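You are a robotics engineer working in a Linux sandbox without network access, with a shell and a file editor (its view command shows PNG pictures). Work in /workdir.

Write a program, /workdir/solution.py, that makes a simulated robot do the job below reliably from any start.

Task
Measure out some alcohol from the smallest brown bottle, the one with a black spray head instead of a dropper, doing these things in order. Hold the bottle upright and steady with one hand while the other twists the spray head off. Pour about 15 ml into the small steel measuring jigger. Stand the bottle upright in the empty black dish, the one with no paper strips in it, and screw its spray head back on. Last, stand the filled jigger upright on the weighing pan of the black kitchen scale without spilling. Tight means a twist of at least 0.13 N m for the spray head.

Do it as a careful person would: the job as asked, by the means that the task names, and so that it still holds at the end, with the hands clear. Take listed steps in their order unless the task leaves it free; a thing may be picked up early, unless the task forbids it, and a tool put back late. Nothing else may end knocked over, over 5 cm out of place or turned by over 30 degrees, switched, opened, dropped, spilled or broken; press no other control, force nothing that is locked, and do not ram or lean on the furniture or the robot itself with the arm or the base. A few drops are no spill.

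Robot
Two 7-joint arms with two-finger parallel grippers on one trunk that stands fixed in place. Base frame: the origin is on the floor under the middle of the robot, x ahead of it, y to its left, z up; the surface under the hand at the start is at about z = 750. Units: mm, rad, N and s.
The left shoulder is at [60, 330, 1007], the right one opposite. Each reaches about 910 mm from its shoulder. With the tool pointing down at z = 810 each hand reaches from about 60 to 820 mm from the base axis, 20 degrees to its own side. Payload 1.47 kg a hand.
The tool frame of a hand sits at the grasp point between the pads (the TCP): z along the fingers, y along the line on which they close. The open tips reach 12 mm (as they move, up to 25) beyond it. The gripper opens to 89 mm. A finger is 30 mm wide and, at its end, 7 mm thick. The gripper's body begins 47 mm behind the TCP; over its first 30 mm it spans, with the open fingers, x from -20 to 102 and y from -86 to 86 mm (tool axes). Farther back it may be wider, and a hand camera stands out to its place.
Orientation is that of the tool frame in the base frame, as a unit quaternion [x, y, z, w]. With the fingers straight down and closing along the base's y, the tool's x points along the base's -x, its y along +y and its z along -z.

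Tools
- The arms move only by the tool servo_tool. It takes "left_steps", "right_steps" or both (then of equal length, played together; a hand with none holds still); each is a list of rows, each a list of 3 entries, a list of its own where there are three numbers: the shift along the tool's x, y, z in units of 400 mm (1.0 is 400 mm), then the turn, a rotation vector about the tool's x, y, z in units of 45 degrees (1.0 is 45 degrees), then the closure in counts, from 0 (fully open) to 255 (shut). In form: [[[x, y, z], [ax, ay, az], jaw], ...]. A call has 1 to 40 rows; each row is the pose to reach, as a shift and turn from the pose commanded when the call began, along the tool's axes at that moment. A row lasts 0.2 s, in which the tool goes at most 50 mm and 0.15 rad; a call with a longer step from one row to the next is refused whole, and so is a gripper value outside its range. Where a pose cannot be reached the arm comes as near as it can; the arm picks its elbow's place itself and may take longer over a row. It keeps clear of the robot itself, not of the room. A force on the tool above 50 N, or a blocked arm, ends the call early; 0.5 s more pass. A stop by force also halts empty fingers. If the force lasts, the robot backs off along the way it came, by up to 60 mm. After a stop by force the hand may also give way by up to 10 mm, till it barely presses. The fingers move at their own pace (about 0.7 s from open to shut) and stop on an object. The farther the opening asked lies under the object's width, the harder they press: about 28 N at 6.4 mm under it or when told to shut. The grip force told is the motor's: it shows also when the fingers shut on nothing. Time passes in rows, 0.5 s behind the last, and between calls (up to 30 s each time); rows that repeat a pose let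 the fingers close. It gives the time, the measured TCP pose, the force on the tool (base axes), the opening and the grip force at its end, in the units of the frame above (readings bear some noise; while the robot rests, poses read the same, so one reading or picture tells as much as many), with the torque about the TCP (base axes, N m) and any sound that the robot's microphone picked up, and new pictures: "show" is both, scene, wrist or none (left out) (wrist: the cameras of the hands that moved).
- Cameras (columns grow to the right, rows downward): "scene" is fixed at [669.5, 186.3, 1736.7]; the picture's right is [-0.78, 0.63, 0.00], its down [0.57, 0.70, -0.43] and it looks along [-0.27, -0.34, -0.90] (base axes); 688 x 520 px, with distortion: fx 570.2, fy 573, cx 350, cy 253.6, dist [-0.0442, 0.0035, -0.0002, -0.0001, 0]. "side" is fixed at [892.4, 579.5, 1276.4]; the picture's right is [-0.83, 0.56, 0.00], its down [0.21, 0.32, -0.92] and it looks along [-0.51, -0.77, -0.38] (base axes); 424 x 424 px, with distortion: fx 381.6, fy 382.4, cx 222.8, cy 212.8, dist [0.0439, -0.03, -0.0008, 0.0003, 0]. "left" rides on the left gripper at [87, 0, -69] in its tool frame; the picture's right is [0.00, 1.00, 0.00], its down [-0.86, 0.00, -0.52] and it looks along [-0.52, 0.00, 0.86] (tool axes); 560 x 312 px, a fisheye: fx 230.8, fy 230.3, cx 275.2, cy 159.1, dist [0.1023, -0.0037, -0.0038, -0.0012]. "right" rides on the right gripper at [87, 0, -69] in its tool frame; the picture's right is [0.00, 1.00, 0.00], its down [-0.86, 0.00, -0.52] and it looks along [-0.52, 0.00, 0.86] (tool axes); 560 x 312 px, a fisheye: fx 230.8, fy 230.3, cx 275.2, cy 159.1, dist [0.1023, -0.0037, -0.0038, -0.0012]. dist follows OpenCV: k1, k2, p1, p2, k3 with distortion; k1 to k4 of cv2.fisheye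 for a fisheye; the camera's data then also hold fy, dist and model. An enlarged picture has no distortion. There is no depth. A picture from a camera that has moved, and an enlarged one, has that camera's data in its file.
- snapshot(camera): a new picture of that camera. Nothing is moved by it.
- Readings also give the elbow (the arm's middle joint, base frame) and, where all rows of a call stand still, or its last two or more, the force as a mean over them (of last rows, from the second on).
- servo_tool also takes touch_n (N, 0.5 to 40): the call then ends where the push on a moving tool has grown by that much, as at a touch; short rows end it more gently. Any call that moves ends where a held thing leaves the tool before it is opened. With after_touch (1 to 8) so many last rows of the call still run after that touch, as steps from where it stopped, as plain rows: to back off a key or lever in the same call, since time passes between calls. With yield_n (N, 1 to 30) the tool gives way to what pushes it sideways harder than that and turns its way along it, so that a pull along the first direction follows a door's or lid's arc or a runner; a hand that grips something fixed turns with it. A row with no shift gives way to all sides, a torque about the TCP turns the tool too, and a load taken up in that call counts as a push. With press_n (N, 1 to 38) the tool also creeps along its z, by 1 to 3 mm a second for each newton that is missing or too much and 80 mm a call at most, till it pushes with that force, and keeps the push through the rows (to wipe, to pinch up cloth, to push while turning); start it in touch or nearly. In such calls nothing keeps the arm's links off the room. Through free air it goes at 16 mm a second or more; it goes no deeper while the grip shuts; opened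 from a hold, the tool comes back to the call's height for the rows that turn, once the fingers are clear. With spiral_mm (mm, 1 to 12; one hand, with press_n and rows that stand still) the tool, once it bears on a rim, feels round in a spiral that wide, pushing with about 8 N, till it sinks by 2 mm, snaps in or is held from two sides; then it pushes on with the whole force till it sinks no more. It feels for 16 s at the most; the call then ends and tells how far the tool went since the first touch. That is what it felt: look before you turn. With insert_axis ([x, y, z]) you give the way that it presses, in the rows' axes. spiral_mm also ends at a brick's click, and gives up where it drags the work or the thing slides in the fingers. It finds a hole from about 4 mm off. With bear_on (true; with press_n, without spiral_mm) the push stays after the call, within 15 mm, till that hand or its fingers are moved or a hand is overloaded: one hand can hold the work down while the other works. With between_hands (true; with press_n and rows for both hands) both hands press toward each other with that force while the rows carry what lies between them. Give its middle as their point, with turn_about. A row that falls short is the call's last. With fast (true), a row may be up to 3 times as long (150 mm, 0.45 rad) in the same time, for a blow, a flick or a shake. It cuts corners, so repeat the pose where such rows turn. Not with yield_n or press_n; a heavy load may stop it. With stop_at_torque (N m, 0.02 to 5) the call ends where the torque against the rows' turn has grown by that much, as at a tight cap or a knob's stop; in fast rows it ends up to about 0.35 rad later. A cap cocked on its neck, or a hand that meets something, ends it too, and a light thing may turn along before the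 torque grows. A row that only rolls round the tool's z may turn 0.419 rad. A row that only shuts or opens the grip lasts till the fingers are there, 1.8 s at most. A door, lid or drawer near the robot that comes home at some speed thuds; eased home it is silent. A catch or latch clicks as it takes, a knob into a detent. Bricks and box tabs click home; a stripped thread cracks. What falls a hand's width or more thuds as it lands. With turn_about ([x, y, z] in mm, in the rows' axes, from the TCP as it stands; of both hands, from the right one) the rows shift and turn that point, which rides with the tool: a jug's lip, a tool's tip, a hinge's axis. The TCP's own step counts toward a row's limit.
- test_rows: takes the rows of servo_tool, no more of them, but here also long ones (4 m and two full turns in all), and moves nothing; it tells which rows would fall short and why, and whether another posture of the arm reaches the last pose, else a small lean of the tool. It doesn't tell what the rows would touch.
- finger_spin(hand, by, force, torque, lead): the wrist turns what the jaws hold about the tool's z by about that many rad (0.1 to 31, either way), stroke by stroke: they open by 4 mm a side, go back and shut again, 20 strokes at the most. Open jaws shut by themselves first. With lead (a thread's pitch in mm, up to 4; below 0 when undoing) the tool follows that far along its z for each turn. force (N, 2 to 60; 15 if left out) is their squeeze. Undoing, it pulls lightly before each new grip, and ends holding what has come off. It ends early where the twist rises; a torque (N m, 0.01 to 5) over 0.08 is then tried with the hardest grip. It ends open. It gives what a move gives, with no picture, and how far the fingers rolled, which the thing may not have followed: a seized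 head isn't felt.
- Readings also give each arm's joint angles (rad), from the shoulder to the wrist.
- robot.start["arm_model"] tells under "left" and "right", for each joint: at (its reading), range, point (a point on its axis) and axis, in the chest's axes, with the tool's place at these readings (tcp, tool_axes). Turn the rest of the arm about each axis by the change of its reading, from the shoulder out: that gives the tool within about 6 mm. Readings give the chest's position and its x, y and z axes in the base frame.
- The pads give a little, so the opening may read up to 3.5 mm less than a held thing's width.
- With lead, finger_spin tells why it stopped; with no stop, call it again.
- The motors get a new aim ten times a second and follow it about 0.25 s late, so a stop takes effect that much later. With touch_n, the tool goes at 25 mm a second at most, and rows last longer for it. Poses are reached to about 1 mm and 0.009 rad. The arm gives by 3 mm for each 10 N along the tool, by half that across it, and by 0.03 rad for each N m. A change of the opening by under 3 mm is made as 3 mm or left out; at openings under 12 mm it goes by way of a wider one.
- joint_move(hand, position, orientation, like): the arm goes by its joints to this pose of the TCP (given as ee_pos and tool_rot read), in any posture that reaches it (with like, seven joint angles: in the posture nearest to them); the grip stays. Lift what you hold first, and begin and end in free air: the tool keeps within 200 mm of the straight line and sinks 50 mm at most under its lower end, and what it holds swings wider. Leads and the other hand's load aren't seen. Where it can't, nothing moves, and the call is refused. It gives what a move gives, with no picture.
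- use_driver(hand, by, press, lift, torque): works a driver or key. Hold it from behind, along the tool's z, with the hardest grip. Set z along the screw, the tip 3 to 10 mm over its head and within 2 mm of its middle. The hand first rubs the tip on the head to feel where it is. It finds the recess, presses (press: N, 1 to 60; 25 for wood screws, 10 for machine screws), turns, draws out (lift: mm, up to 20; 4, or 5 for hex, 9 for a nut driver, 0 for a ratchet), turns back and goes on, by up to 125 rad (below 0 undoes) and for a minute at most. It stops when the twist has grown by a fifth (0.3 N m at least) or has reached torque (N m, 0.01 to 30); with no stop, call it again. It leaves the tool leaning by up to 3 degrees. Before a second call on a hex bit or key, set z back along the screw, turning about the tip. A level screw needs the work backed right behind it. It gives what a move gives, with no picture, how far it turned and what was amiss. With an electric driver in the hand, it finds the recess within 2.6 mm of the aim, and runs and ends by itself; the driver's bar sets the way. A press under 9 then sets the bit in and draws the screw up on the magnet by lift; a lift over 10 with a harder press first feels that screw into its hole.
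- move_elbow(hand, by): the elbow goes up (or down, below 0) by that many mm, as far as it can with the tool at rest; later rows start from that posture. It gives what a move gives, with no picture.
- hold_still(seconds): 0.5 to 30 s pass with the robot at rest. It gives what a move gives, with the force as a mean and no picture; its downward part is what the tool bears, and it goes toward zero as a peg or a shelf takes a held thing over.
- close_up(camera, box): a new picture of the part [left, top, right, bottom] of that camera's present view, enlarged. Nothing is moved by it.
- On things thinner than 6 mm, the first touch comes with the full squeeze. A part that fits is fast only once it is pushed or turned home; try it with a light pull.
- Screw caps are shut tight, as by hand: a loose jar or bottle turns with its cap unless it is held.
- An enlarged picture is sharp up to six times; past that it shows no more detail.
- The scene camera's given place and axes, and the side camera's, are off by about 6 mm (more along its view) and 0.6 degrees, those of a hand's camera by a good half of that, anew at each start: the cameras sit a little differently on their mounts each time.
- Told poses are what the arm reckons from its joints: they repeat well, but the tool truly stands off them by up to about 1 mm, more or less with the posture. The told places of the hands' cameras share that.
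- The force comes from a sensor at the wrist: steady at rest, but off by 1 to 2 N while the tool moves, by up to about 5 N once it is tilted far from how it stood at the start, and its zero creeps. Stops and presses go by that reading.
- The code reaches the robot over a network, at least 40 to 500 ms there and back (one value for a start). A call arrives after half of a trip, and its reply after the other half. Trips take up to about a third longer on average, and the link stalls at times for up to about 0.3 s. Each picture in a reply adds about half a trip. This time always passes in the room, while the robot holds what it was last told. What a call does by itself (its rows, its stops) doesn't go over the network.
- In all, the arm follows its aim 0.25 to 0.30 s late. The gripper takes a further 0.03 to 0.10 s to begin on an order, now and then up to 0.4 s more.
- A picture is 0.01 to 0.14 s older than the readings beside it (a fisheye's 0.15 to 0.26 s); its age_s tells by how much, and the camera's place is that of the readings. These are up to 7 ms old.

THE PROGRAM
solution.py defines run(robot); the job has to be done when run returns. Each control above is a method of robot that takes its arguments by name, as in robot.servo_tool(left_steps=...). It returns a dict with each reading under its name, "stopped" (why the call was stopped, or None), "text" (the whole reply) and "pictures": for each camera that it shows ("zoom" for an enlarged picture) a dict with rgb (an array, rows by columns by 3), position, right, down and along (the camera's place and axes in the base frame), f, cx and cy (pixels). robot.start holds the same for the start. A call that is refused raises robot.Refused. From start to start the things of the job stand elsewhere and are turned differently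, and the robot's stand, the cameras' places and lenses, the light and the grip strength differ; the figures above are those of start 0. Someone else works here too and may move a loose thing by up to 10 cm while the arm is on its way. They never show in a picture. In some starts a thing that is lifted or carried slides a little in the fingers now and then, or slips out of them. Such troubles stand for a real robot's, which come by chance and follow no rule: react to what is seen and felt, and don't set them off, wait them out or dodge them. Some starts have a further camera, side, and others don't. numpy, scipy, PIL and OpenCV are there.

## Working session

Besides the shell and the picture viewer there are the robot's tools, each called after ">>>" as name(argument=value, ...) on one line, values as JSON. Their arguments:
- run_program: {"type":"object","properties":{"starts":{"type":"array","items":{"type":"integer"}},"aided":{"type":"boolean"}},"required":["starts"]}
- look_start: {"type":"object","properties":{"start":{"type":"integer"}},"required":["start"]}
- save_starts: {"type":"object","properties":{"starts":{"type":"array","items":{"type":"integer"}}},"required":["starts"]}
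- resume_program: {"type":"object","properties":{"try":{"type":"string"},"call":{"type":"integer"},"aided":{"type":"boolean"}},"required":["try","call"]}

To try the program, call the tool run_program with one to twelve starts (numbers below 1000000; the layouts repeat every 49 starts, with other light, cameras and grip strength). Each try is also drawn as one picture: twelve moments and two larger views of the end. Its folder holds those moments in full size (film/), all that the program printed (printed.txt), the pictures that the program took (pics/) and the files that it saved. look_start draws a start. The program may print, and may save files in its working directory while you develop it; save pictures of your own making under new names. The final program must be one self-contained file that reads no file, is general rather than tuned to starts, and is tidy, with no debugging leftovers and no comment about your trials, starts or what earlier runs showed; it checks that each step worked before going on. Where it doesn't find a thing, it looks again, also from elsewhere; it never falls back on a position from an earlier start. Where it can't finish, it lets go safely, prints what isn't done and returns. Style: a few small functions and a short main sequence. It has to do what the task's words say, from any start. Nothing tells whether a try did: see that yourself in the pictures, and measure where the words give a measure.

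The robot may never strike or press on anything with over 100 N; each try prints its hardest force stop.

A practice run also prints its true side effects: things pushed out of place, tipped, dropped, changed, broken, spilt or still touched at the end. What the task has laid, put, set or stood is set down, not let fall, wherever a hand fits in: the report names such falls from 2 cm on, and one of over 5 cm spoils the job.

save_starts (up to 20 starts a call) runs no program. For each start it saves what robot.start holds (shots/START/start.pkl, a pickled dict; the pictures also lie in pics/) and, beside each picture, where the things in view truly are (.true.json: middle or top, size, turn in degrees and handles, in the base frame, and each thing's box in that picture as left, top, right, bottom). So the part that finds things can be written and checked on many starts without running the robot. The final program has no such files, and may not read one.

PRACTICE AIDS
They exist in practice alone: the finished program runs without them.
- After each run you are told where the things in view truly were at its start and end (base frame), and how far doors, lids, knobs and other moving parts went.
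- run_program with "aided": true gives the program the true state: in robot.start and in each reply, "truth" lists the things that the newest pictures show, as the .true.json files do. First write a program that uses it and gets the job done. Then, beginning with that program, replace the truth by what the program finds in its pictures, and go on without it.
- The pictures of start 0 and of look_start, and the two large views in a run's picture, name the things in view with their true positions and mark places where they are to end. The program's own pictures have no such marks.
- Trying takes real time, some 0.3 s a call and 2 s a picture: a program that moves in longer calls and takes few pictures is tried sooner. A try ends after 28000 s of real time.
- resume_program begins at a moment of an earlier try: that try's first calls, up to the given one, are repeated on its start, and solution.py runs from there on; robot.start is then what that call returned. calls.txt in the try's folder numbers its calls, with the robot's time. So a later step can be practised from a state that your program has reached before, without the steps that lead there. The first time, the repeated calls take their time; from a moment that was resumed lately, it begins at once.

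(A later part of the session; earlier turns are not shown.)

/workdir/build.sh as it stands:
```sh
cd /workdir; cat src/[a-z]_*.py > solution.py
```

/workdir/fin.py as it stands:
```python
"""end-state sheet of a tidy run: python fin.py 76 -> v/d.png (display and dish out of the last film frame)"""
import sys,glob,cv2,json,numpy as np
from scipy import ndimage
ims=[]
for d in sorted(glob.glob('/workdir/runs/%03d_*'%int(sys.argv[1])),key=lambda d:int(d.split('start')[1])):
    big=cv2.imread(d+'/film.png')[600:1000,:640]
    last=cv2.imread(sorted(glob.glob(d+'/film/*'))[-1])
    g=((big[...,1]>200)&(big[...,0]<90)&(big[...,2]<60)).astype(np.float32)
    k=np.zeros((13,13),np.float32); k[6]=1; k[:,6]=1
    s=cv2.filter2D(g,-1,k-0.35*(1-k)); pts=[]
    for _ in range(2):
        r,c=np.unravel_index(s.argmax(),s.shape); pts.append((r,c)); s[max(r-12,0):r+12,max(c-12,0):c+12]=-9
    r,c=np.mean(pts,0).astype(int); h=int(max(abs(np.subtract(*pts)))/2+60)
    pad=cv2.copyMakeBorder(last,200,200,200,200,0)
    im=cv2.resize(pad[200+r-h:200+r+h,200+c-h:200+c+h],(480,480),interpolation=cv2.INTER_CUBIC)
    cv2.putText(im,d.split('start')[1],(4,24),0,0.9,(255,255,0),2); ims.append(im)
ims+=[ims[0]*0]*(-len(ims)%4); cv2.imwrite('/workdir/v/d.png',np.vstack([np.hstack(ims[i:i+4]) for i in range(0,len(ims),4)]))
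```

View /workdir/v/d.png

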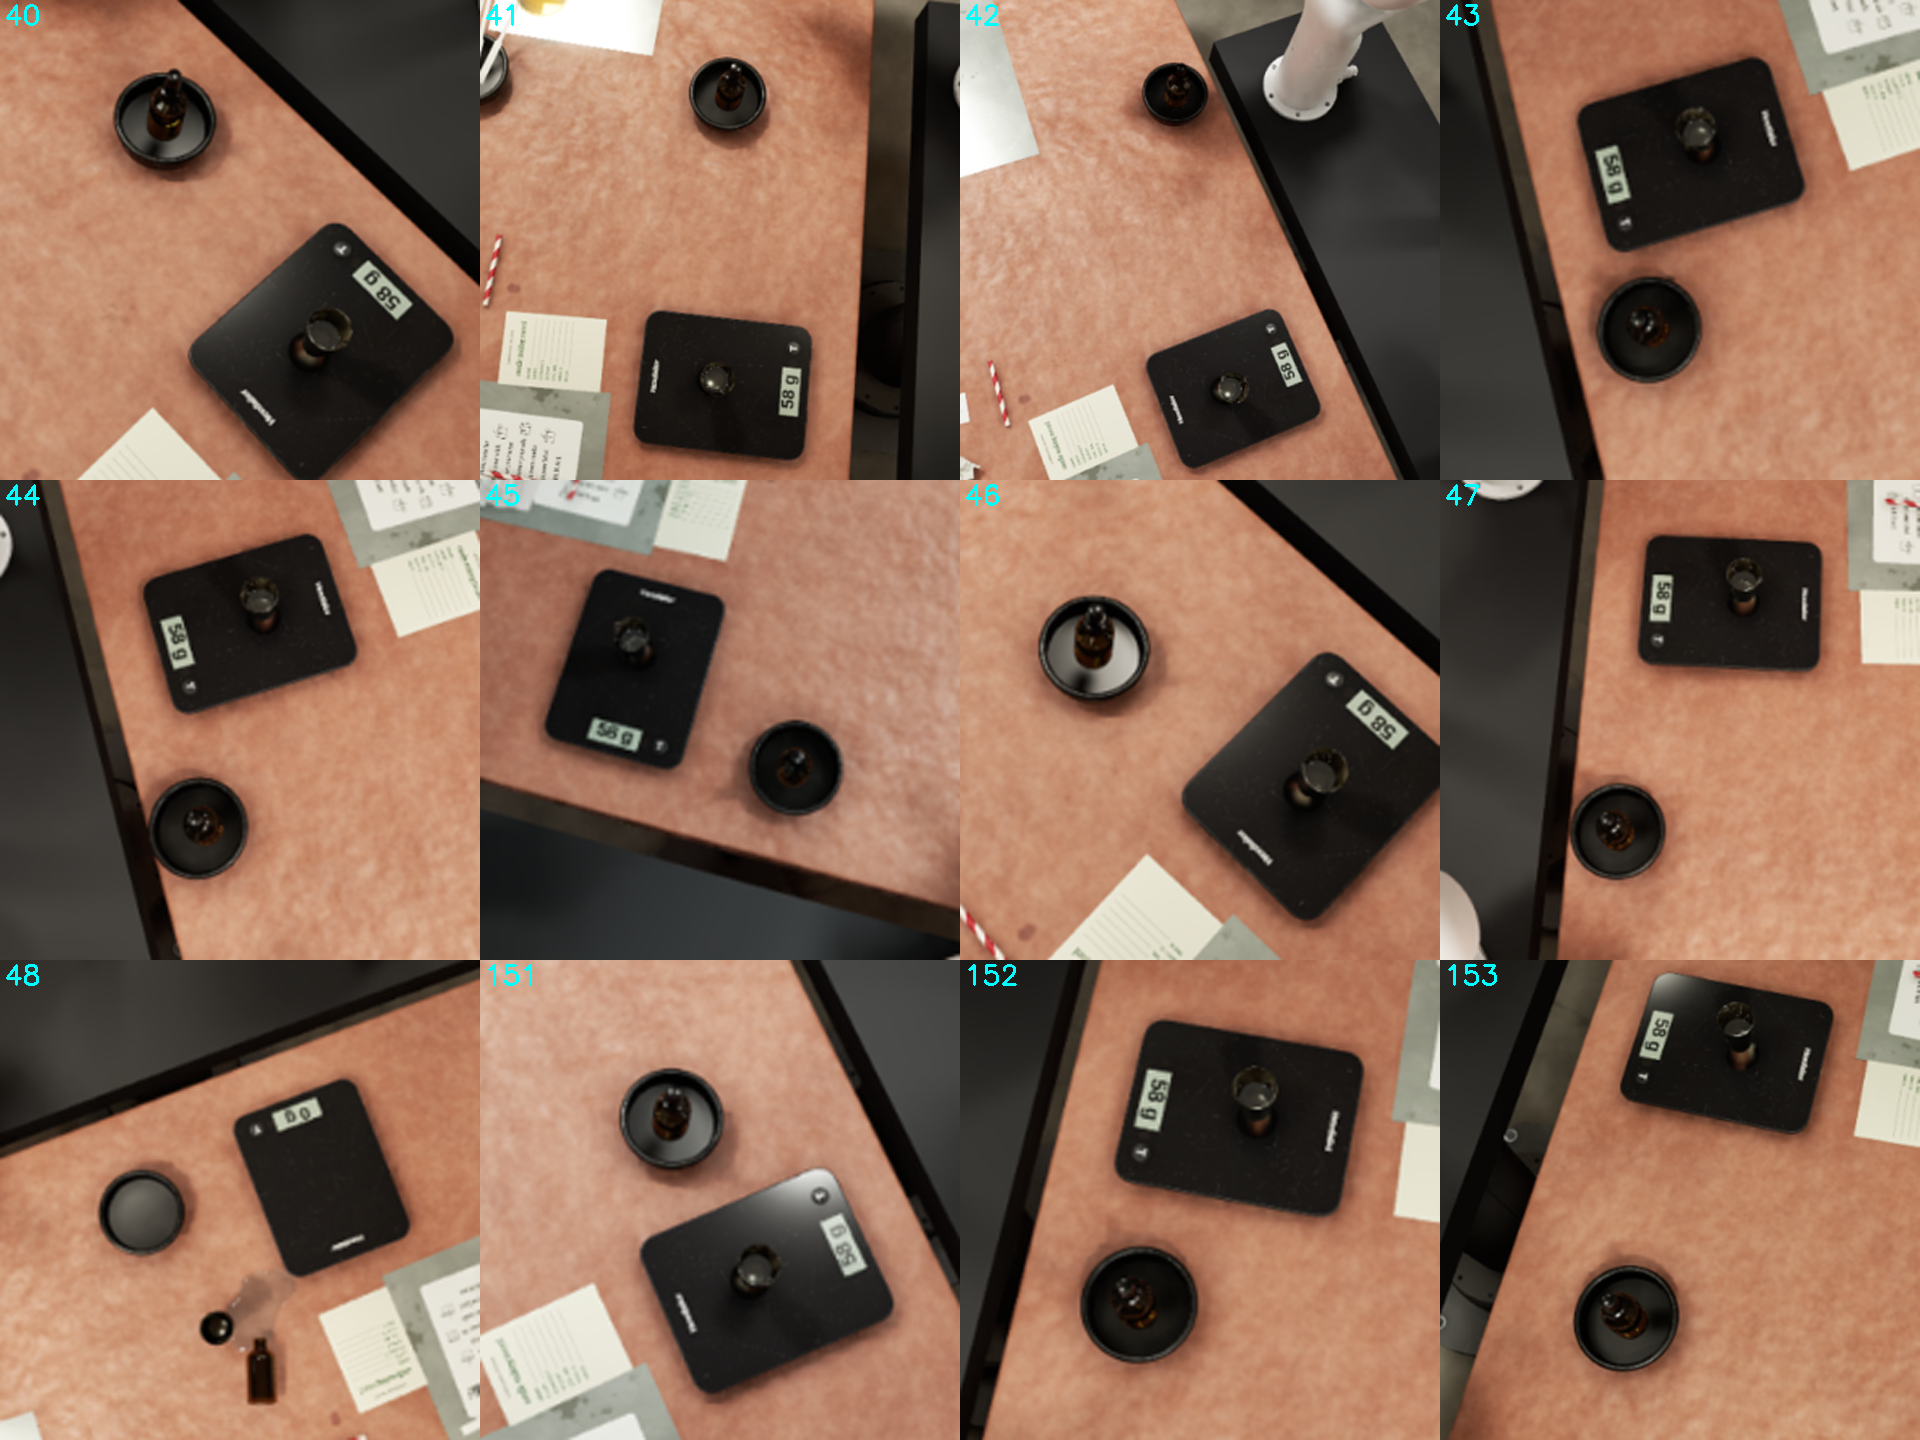

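```bash
cd /workdir && cp solution.py solution_076.py && for s in 40 41 42 43 44 45 46 47 48 151 152 153; do echo "$s: snapshots at $(grep snapshot runs/076_start$s/calls.txt | awk '{printf "%s ", $1}') printed: $(wc -c < runs/076_start$s/printed.txt)"; done; sh build.sh
```

```text
40: snapshots at 3 4 9 10  printed: 0
41: snapshots at 3 4 9 10  printed: 0
42: snapshots at 3 4 9 10  printed: 0
43: snapshots at 3 4 9 10  printed: 0
44: snapshots at 3 4 9 10  printed: 0
45: snapshots at 3 4 9 10  printed: 0
46: snapshots at 3 4 9 10  printed: 0
47: snapshots at 3 4 9 10  printed: 0
48: snapshots at 3 4 9 10 102 104 110 112  printed: 141
151: snapshots at 3 4 9 10  printed: 0
152: snapshots at 3 4 9 10 172 174  printed: 0
153: snapshots at 3 4 9 10  printed: 0
```

>>> run_program(starts=[48,45,152], aided=true)

```text
start 48: the program ran to its end; ended at 394 s after 215 calls; force stops 0; side effects: none; picture: runs/077_start48/film.png
truly, at the start (base frame, mm): spray bottle middle [725.0, -144.0, 790.0], turned -50.0 degrees; jigger middle [701.0, 116.0, 793.0], turned 154.0 degrees; empty dish middle [332.0, -99.0, 765.0], turned -115.0 degrees; kitchen scale pan top [388.0, 130.0, 768.0], turned -90.0 degrees; kitchen scale middle [370.0, 130.0, 759.0], turned -90.0 degrees; kitchen scale tare button middle [284.0, 75.0, 769.0], slid to -0.0 (shut 0.0, open 2.0); record card middle [598.0, 114.0, 751.0], turned -88.0 degrees; paper straw middle [611.0, 279.0, 756.0], turned 177.0 degrees; instruction card middle [635.0, 263.0, 752.0], turned -90.0 degrees; scent menu middle [640.0, 270.0, 751.0], turned -91.0 degrees; metal sheet middle [633.0, 324.0, 750.0], turned -89.0 degrees; used glove middle [591.0, 398.0, 764.0]; scent menu middle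 [620.0, 397.0, 751.0], turned -88.0 degrees; paper straw middle [695.0, 16.0, 754.0], turned -92.0 degrees; scent strip middle [732.0, 241.0, 752.0], turned 95.0 degrees
truly, at the end (base frame, mm): spray bottle middle [332.0, -100.0, 795.0], turned -61.0 degrees; jigger middle [385.0, 126.0, 811.0], turned -166.0 degrees; empty dish middle [332.0, -99.0, 765.0], turned -115.0 degrees; kitchen scale pan top [388.0, 130.0, 768.0], turned -90.0 degrees; used glove middle [591.0, 398.0, 764.0]; ink pad middle [560.0, 675.0, 758.0], turned -90.0 degrees; metal sheet middle [629.0, -488.0, 751.0], turned -93.0 degrees; scent menu middle [620.0, 397.0, 751.0], turned -88.0 degrees; candle jar middle [689.0, -401.0, 798.0], turned -20.0 degrees; rubber stamp middle [495.0, 785.0, 789.0], turned -90.0 degrees; metal sheet middle [633.0, 324.0, 750.0], turned -89.0 degrees; fork middle [712.0, 551.0, 757.0], turned 150.0 degrees
truly, parts that move: kitchen scale tare button slides from 0 (shut) to 2 (open) mm: -0 at the start, -0 to -0 on the way, -0 at the end; spray button slides from 0 (shut) to 4 (open) mm: -0 at the start, -0 to -0 on the way, -0 at the end

start 45: the program ran to its end; ended at 414 s after 223 calls; force stops 0; side effects: none; picture: runs/077_start45/film.png
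truly, at the start (base frame, mm): spray bottle middle [725.0, -144.0, 790.0], turned -50.0 degrees; jigger middle [711.0, 132.0, 793.0], turned -115.0 degrees; empty dish middle [300.0, -84.0, 765.0], turned 112.0 degrees; kitchen scale pan top [388.0, 130.0, 768.0], turned -90.0 degrees; kitchen scale middle [370.0, 130.0, 759.0], turned -90.0 degrees; kitchen scale tare button middle [284.0, 75.0, 769.0], slid to -0.0 (shut 0.0, open 2.0); spray button middle [725.0, -144.0, 854.0], slid to -0.0 (shut 0.0, open 4.0); spray head middle [725.0, -144.0, 801.0], turned -50.0 degrees; record card middle [598.0, 114.0, 751.0], turned -88.0 degrees; paper straw middle [611.0, 279.0, 756.0], turned 177.0 degrees; candle jar middle [689.0, -401.0, 798.0], turned -20.0 degrees; scent strip middle [733.0, -299.0, 783.0], turned -120.0 degrees; instruction card middle [635.0, 263.0, 752.0], turned -90.0 degrees; scent menu middle [640.0, 270.0, 751.0], turned -91.0 degrees
truly, at the end (base frame, mm): spray bottle middle [299.0, -83.0, 795.0], turned 66.0 degrees; jigger middle [385.0, 128.0, 811.0], turned -79.0 degrees; empty dish middle [300.0, -84.0, 765.0], turned 112.0 degrees; kitchen scale pan top [388.0, 130.0, 768.0], turned -90.0 degrees; used glove middle [591.0, 398.0, 764.0]; ink pad middle [560.0, 675.0, 758.0], turned -90.0 degrees; metal sheet middle [629.0, -488.0, 751.0], turned -93.0 degrees; scent menu middle [620.0, 397.0, 751.0], turned -88.0 degrees; candle jar middle [689.0, -401.0, 798.0], turned -20.0 degrees; rubber stamp middle [495.0, 785.0, 789.0], turned -90.0 degrees; metal sheet middle [633.0, 324.0, 750.0], turned -89.0 degrees; fork middle [712.0, 551.0, 757.0], turned 150.0 degrees
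truly, parts that move: kitchen scale tare button slides from 0 (shut) to 2 (open) mm: -0 at the start, -0 to -0 on the way, -0 at the end; spray button slides from 0 (shut) to 4 (open) mm: -0 at the start, -0 to -0 on the way, -0 at the end

start 152: the program ran to its end; ended at 418 s after 235 calls; force stops 0; side effects: none; picture: runs/077_start152/film.png
truly, at the start (base frame, mm): spray bottle middle [725.0, -194.0, 790.0], turned -50.0 degrees; jigger middle [707.0, 58.0, 793.0], turned -25.0 degrees; empty dish middle [315.0, -119.0, 765.0], turned 42.0 degrees; kitchen scale pan top [388.0, 80.0, 768.0], turned -90.0 degrees; kitchen scale middle [370.0, 80.0, 759.0], turned -90.0 degrees; kitchen scale tare button middle [284.0, 25.0, 769.0], slid to -0.0 (shut 0.0, open 2.0); record card middle [598.0, 64.0, 751.0], turned -88.0 degrees; paper straw middle [611.0, 229.0, 756.0], turned 177.0 degrees
truly, at the end (base frame, mm): spray bottle middle [314.0, -119.0, 795.0], turned -25.0 degrees; jigger middle [387.0, 78.0, 811.0], turned -50.0 degrees; empty dish middle [315.0, -119.0, 765.0], turned 42.0 degrees; kitchen scale pan top [388.0, 80.0, 768.0], turned -90.0 degrees; ink pad middle [560.0, 625.0, 758.0], turned -90.0 degrees; rubber stamp middle [495.0, 735.0, 789.0], turned -90.0 degrees; metal sheet middle [629.0, -538.0, 751.0], turned -93.0 degrees; candle jar middle [689.0, -451.0, 798.0], turned -20.0 degrees; used glove middle [591.0, 348.0, 764.0]; scent menu middle [620.0, 347.0, 751.0], turned -88.0 degrees; dial middle [520.0, 825.0, 798.0], turned to 0.0 degrees (shut 0.0, open 355.0); fork middle [712.0, 501.0, 757.0], turned 150.0 degrees; gift card middle [610.0, 745.0, 750.0], turned -86.0 degrees
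truly, parts that move: kitchen scale tare button slides from 0 (shut) to 2 (open) mm: -0 at the start, -0 to -0 on the way, -0 at the end; spray button slides from 0 (shut) to 4 (open) mm: -0 at the start, -0 to -0 on the way, -0 at the end; dial turns from 0 (shut) to 355 (open) degrees: 0 at the start, 0 to 0 on the way, 0 at the end
```

```bash
cd /workdir && python ev.py 77 && cat > solution.py <<'E'
import cv2
def run(robot):
    r = robot.start
    print({k: r[k] for k in r if k.startswith(('right_', 'stopped', 't')) and k not in ('text', 'truth')})
    print(r.get('text', '')[:900])
    for cam in ('right', 'scene'):
        s = robot.snapshot(camera=cam)
        cv2.imwrite(f'now_{cam}.png', s['pictures'][cam]['rgb'][..., ::-1])
        print([(t['name'], t['centre'], t.get('tilt')) for t in s.get('truth', []) if t['name'] in ('spray bottle', 'jigger')])
E
```

```text
45 | slid(0.90,0.3) final 16.06 | pour 79 [12.4, 13.4, 14.2, 14.9] turned 362.20
48 | slid(0.76,1.0) final 15.29 | pour 79 [10.3, 12.0, 13.1, 15.3] turned 361.69
152 | 26:LOSS 33:search fallen jigger 33:search jigger slid(0.91,0.0) final 15.29 | pour 79 [9.7, 11.0, 13.4, 14.9] turned 361.99
```

>>> resume_program(try="076_start48", call=97, aided=true)

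```text
start 48: the program ran to its end; ended at 193 s after 2 calls; force stops 0; side effects: spray tipped; spilled 20 ml or g; spray/cap is still touched; something was spilt; picture: runs/078_start48/film.png
truly, at the start (base frame, mm): spray bottle middle [725.0, -144.0, 790.0], turned -50.0 degrees; jigger middle [701.0, 116.0, 793.0], turned 154.0 degrees; empty dish middle [332.0, -99.0, 765.0], turned -115.0 degrees; kitchen scale pan top [388.0, 130.0, 768.0], turned -90.0 degrees; kitchen scale middle [370.0, 130.0, 759.0], turned -90.0 degrees; kitchen scale tare button middle [284.0, 75.0, 769.0], slid to -0.0 (shut 0.0, open 2.0); record card middle [598.0, 114.0, 751.0], turned -88.0 degrees; paper straw middle [611.0, 279.0, 756.0], turned 177.0 degrees; instruction card middle [635.0, 263.0, 752.0], turned -90.0 degrees; scent menu middle [640.0, 270.0, 751.0], turned -91.0 degrees; metal sheet middle [633.0, 324.0, 750.0], turned -89.0 degrees; used glove middle [591.0, 398.0, 764.0]; scent menu middle [620.0, 397.0, 751.0], turned -88.0 degrees; paper straw middle [695.0, 16.0, 754.0], turned -92.0 degrees; scent strip middle [732.0, 241.0, 752.0], turned 95.0 degrees
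truly, at the end (base frame, mm): spray bottle middle [571.0, -29.0, 769.0], turned -112.0 degrees; jigger middle [500.0, -59.0, 793.0], turned 174.0 degrees; empty dish middle [332.0, -99.0, 765.0], turned -115.0 degrees; kitchen scale pan top [388.0, 130.0, 768.0], turned -90.0 degrees; spray button middle [437.0, 523.0, 1111.0], slid to -0.0 (shut 0.0, open 4.0); spray head middle [454.0, 508.0, 1063.0], turned -116.0 degrees; paper straw middle [695.0, 16.0, 754.0], turned -92.0 degrees; wipe sachet middle [759.0, 17.0, 751.0], turned 172.0 degrees; record card middle [598.0, 114.0, 751.0], turned -88.0 degrees; crumpled tissue middle [790.0, 97.0, 763.0]; scent strip middle [853.0, 17.0, 770.0], turned -157.0 degrees; scent strip middle [871.0, -9.0, 781.0], turned -121.0 degrees; scent strip middle [733.0, -299.0, 783.0], turned -120.0 degrees; dish with the black cherry strip middle [768.0, -261.0, 765.0], turned -90.0 degrees; dish with the vanilla bean strip middle [870.0, 36.0, 765.0], turned -90.0 degrees; scent strip middle [762.0, -303.0, 779.0], turned -100.0 degrees
truly, parts that move: kitchen scale tare button slides from 0 (shut) to 2 (open) mm: -0 at the start, -0 to -0 on the way, -0 at the end; spray button slides from 0 (shut) to 4 (open) mm: -0 at the start, -0 to -0 on the way, -0 at the end
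{'stopped': 'stopped in row 19 (right hand): the held thing left the tool; the commanded pose is now the measured one', 't': 192.9, 'right_ee_pos': [628.3, -57.6, 932.4], 'right_tool_rot': [0.614, 0.501, 0.473, -0.385], 'right_ft_force': [0.2, -0.4, -0.5], 'right_wrist_torque': [0.1, 0.01, 0.05], 'right_opening': 0.0, 'right_gripper_force': 22.5, 'right_joint angles': [-2.267, -0.691, 2.225, 1.92, 1.951, 1.562, -2.276], 'right_elbow': [227.0, -193.9, 1212.1], 'stopped in row 19 (right hand)': 'the held thing left the tool; the commanded pose is now the measured one'}
t: 192.9
left_ee_pos: [439.9, 520.1, 1100.0]
left_tool_rot: [0.917, -0.333, 0.205, 0.076]
left_ft_force: [-0.4, -0.2, -0.3]
left_wrist_torque: [0.03, -0.07, 0.02]
left_opening: 21.6
left_gripper_force: 28.0
left_joint angles: [1.763, 0.34, -2.578, 2.005, 0.625, 1.443, -1.625]
left_elbow: [77.1, 270.0, 1298.0]
right_ee_pos: [628.3, -57.6, 932.4]
right_tool_rot: [0.614, 0.501, 0.473, -0.385]
right_ft_force: [0.2, -0.4, -0.5]
right_wrist_torque: [0.1, 0.01, 0.05]
right_opening: 0.0
right_gripper_force: 22.5
right_joint angles: [-2.267, -0.691, 2.225, 1.92, 1.951, 1.562, -2.276]
right_elbow: [227.0, -193.9, 1212.1]
right joints allow a turn about the tool's z of: [5.236, -1.396]
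chest position: [0.1, -0.1, 1007.0]
chest axes: [[1.0, 0.0, 0.0], [0.0, 1.0, 0.0], [0.0, 0.0, 1.0]]
heard: thud
stopped in row 19 (right hand): the held thing left the tool; the commanded pose is now the measured one
[('spray bottle', [596.0, -38.0, 790.0], 42), ('jigger', [500.0, -59.0, 793.0], 0)]
[('spray bottle', [571.0, -29.0, 769.0], 90), ('jigger', [500.0, -59.0, 793.0], 0)]
```

```bash
cd /workdir && sed -n 155,180p runs/076_start152/calls.txt | tr '\n' ';'; echo; for s in 40 41 42 43 44 45 46 47 151 152 153; do echo "$s: $(awk '{printf "%s", substr($4,1,1)}' runs/076_start$s/calls.txt)"; done
```

```text
155 244.5 s test_rows;156 247.2 s servo_tool;157 248.6 s servo_tool;158 251.0 s servo_tool;159 253.8 s servo_tool;160 255.5 s servo_tool;161 256.7 s servo_tool;162 258.3 s servo_tool;163 259.8 s servo_tool;164 262.5 s joint_move;165 264.0 s servo_tool;166 266.0 s servo_tool;167 267.4 s servo_tool;168 267.6 s close_up;169 269.3 s servo_tool;170 273.8 s joint_move;171 275.8 s joint_move;172 275.9 s snapshot;173 277.1 s joint_move;174 277.2 s snapshot;175 285.3 s close_up;176 294.0 s joint_move;177 294.1 s test_rows;178 294.2 s close_up;179 297.6 s servo_tool;180 297.8 s close_up;
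40: jjssccjjssccjjtcscsssstssssssscsjtcscsssstssssssscsjtcscsssjtsssssssssssssssssssssssssssssjmstscsccscscscscscscscscscscscscscscscscscscscsscstscsssssscjtsssssssssssssssssssssssssssssjssscsjjtcscsssstscsssssscscj
41: jjssccjjssccjjtcscsssstssssssscsjjtcscsssstssssssscsjtcscsssjtsssssssssssssssssssssssssssssjstscsccscscscscscscscscscscscscscscscscscscscsscstscsssssscjtsssssssssssssssssssssssssssssjmssscsjtcscsssstscsssssscscj
42: jjssccjjssccjjtcscsssstssssssscsjtcscsssstssssssscsjtcscsssjtsssssssssssssssssssssssssssssjstscsccscscscscscscscscscscscscscscscscscscscsscstscsssssscjjjjtsssssssssssssssssssssssssssssjssscsjjtcscsssstscsssssscscj
43: jjssccjjssccjjtcscsssstssssssscsjmjtcscsssstssssssscsjtcscsssjtsssssssssssssssssssssssssssssjmstscsccscscscscscscscscscscscscscscscscscscsscstscsssssscjjjjtsssssssssssssssssssssssssssssssssssssssssjssscsjtcscsssstscsssssscscj
44: jjssccjjssccjjtcscsssstssssssscsjjtcscsssstssssssscsjtcscsssjtsssssssssssssssssssssssssssssjmstscsccscscscscscscscscscscscscscscscscscscsscstscsssssscjjjjtsssssssssssssssssssssssssssssjssscsjjtcscsssstscsssssscscj
45: jjssccjjssccjjtcscsssstssssssscsjtcscsssstssssssscsjtcscsssjtsssssssssssssssssssssssssssssjmstscsccscscscscscscscscscscscscscscscscscscscsscstscsssssscjjjjtsssssssssssssssssssssssssssssjssscsjtcscsssstscsssssscscj
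46: jjssccjjssccjjtcscsssstssssssscsjjtcscsssstssssssscsjtcscsssjtsssssssssssssssssssssssssssssjstscsccscscscscscscscscscscscscscscscscscscsscstscsssssscjtsssssssssssssssssssssssssssssjssscsjjtcscsssstscsssssscscj
47: jjssccjjssccjjtcscsssstssssssscsjtcscsssstssssssscsjjtcscsssjtsssssssssssssssssssssssssssssjstscsccscscscscscscscscscscscscscscscscscscscsscstscsssssscjjjjtsssssssssssssssssssssssssssssjssscsjjtcscsssstscsssssscscj
151: jjssccjjssccjjtcscsssstssssssscsjtcscsssstssssssscsjtcscsssjtsssssssssssssssssssssssssssssjstscscstsssssssscsjtcscsssstscsccscscscscscscscscscscscscscscscscscsscstscsssssscjtsssssssssssssssssssssssssssssjssscsjjtcscsssstscsssssscscj
152: jjssccjjssccjjtcscsssstssssssscsjtcscsssstsssssssscsjjtcscsssjtsssssssssssssssssssssssssssssjjstscsccscscscscscscscscscscscscscscscscscscscsscstscsssssscjtssssssssjssscsjjsjscjtcscsssstsssssssssjjtssssjtsssssssssssssssssssssssssssssssssssssjssscsjjtcscsssstscsssssscscj
153: jjssccjjssccjjtcscsssstssssssscsjtcscsssstssssssscsjtcscsssjtsssssssssssssssssssssssssssssjmstscsccscscscscscscscscscscscscscscscscscscsscstscsssssscjtsssssssssssssssssssssssssssssjssscsjjtcscsssstscsssssscscj
```

View /workdir/runs/076_start152/film.png

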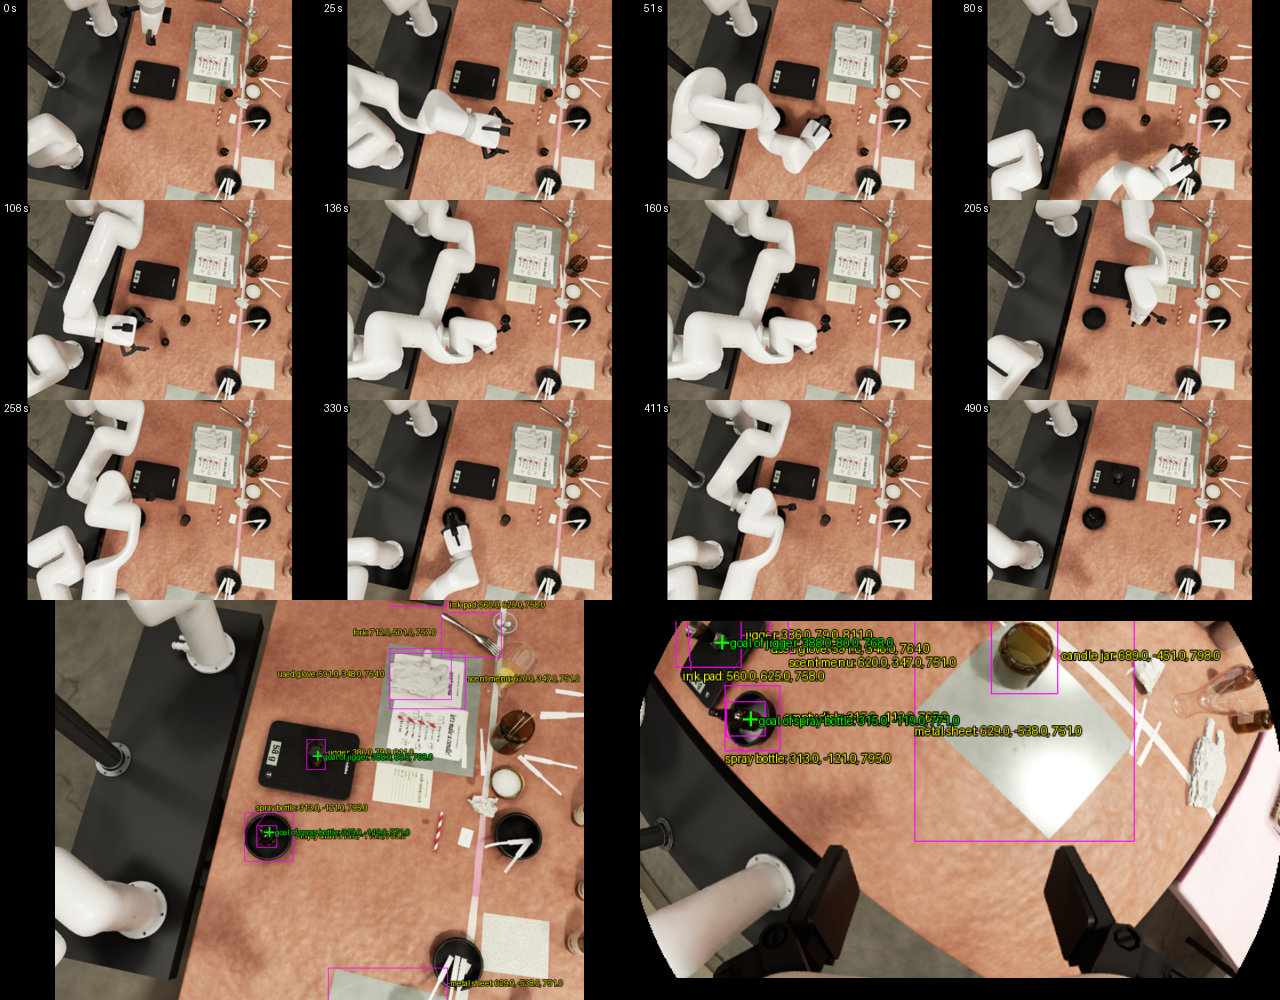

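```bash
cd /workdir && sh build.sh
```

```text
(no output)
```

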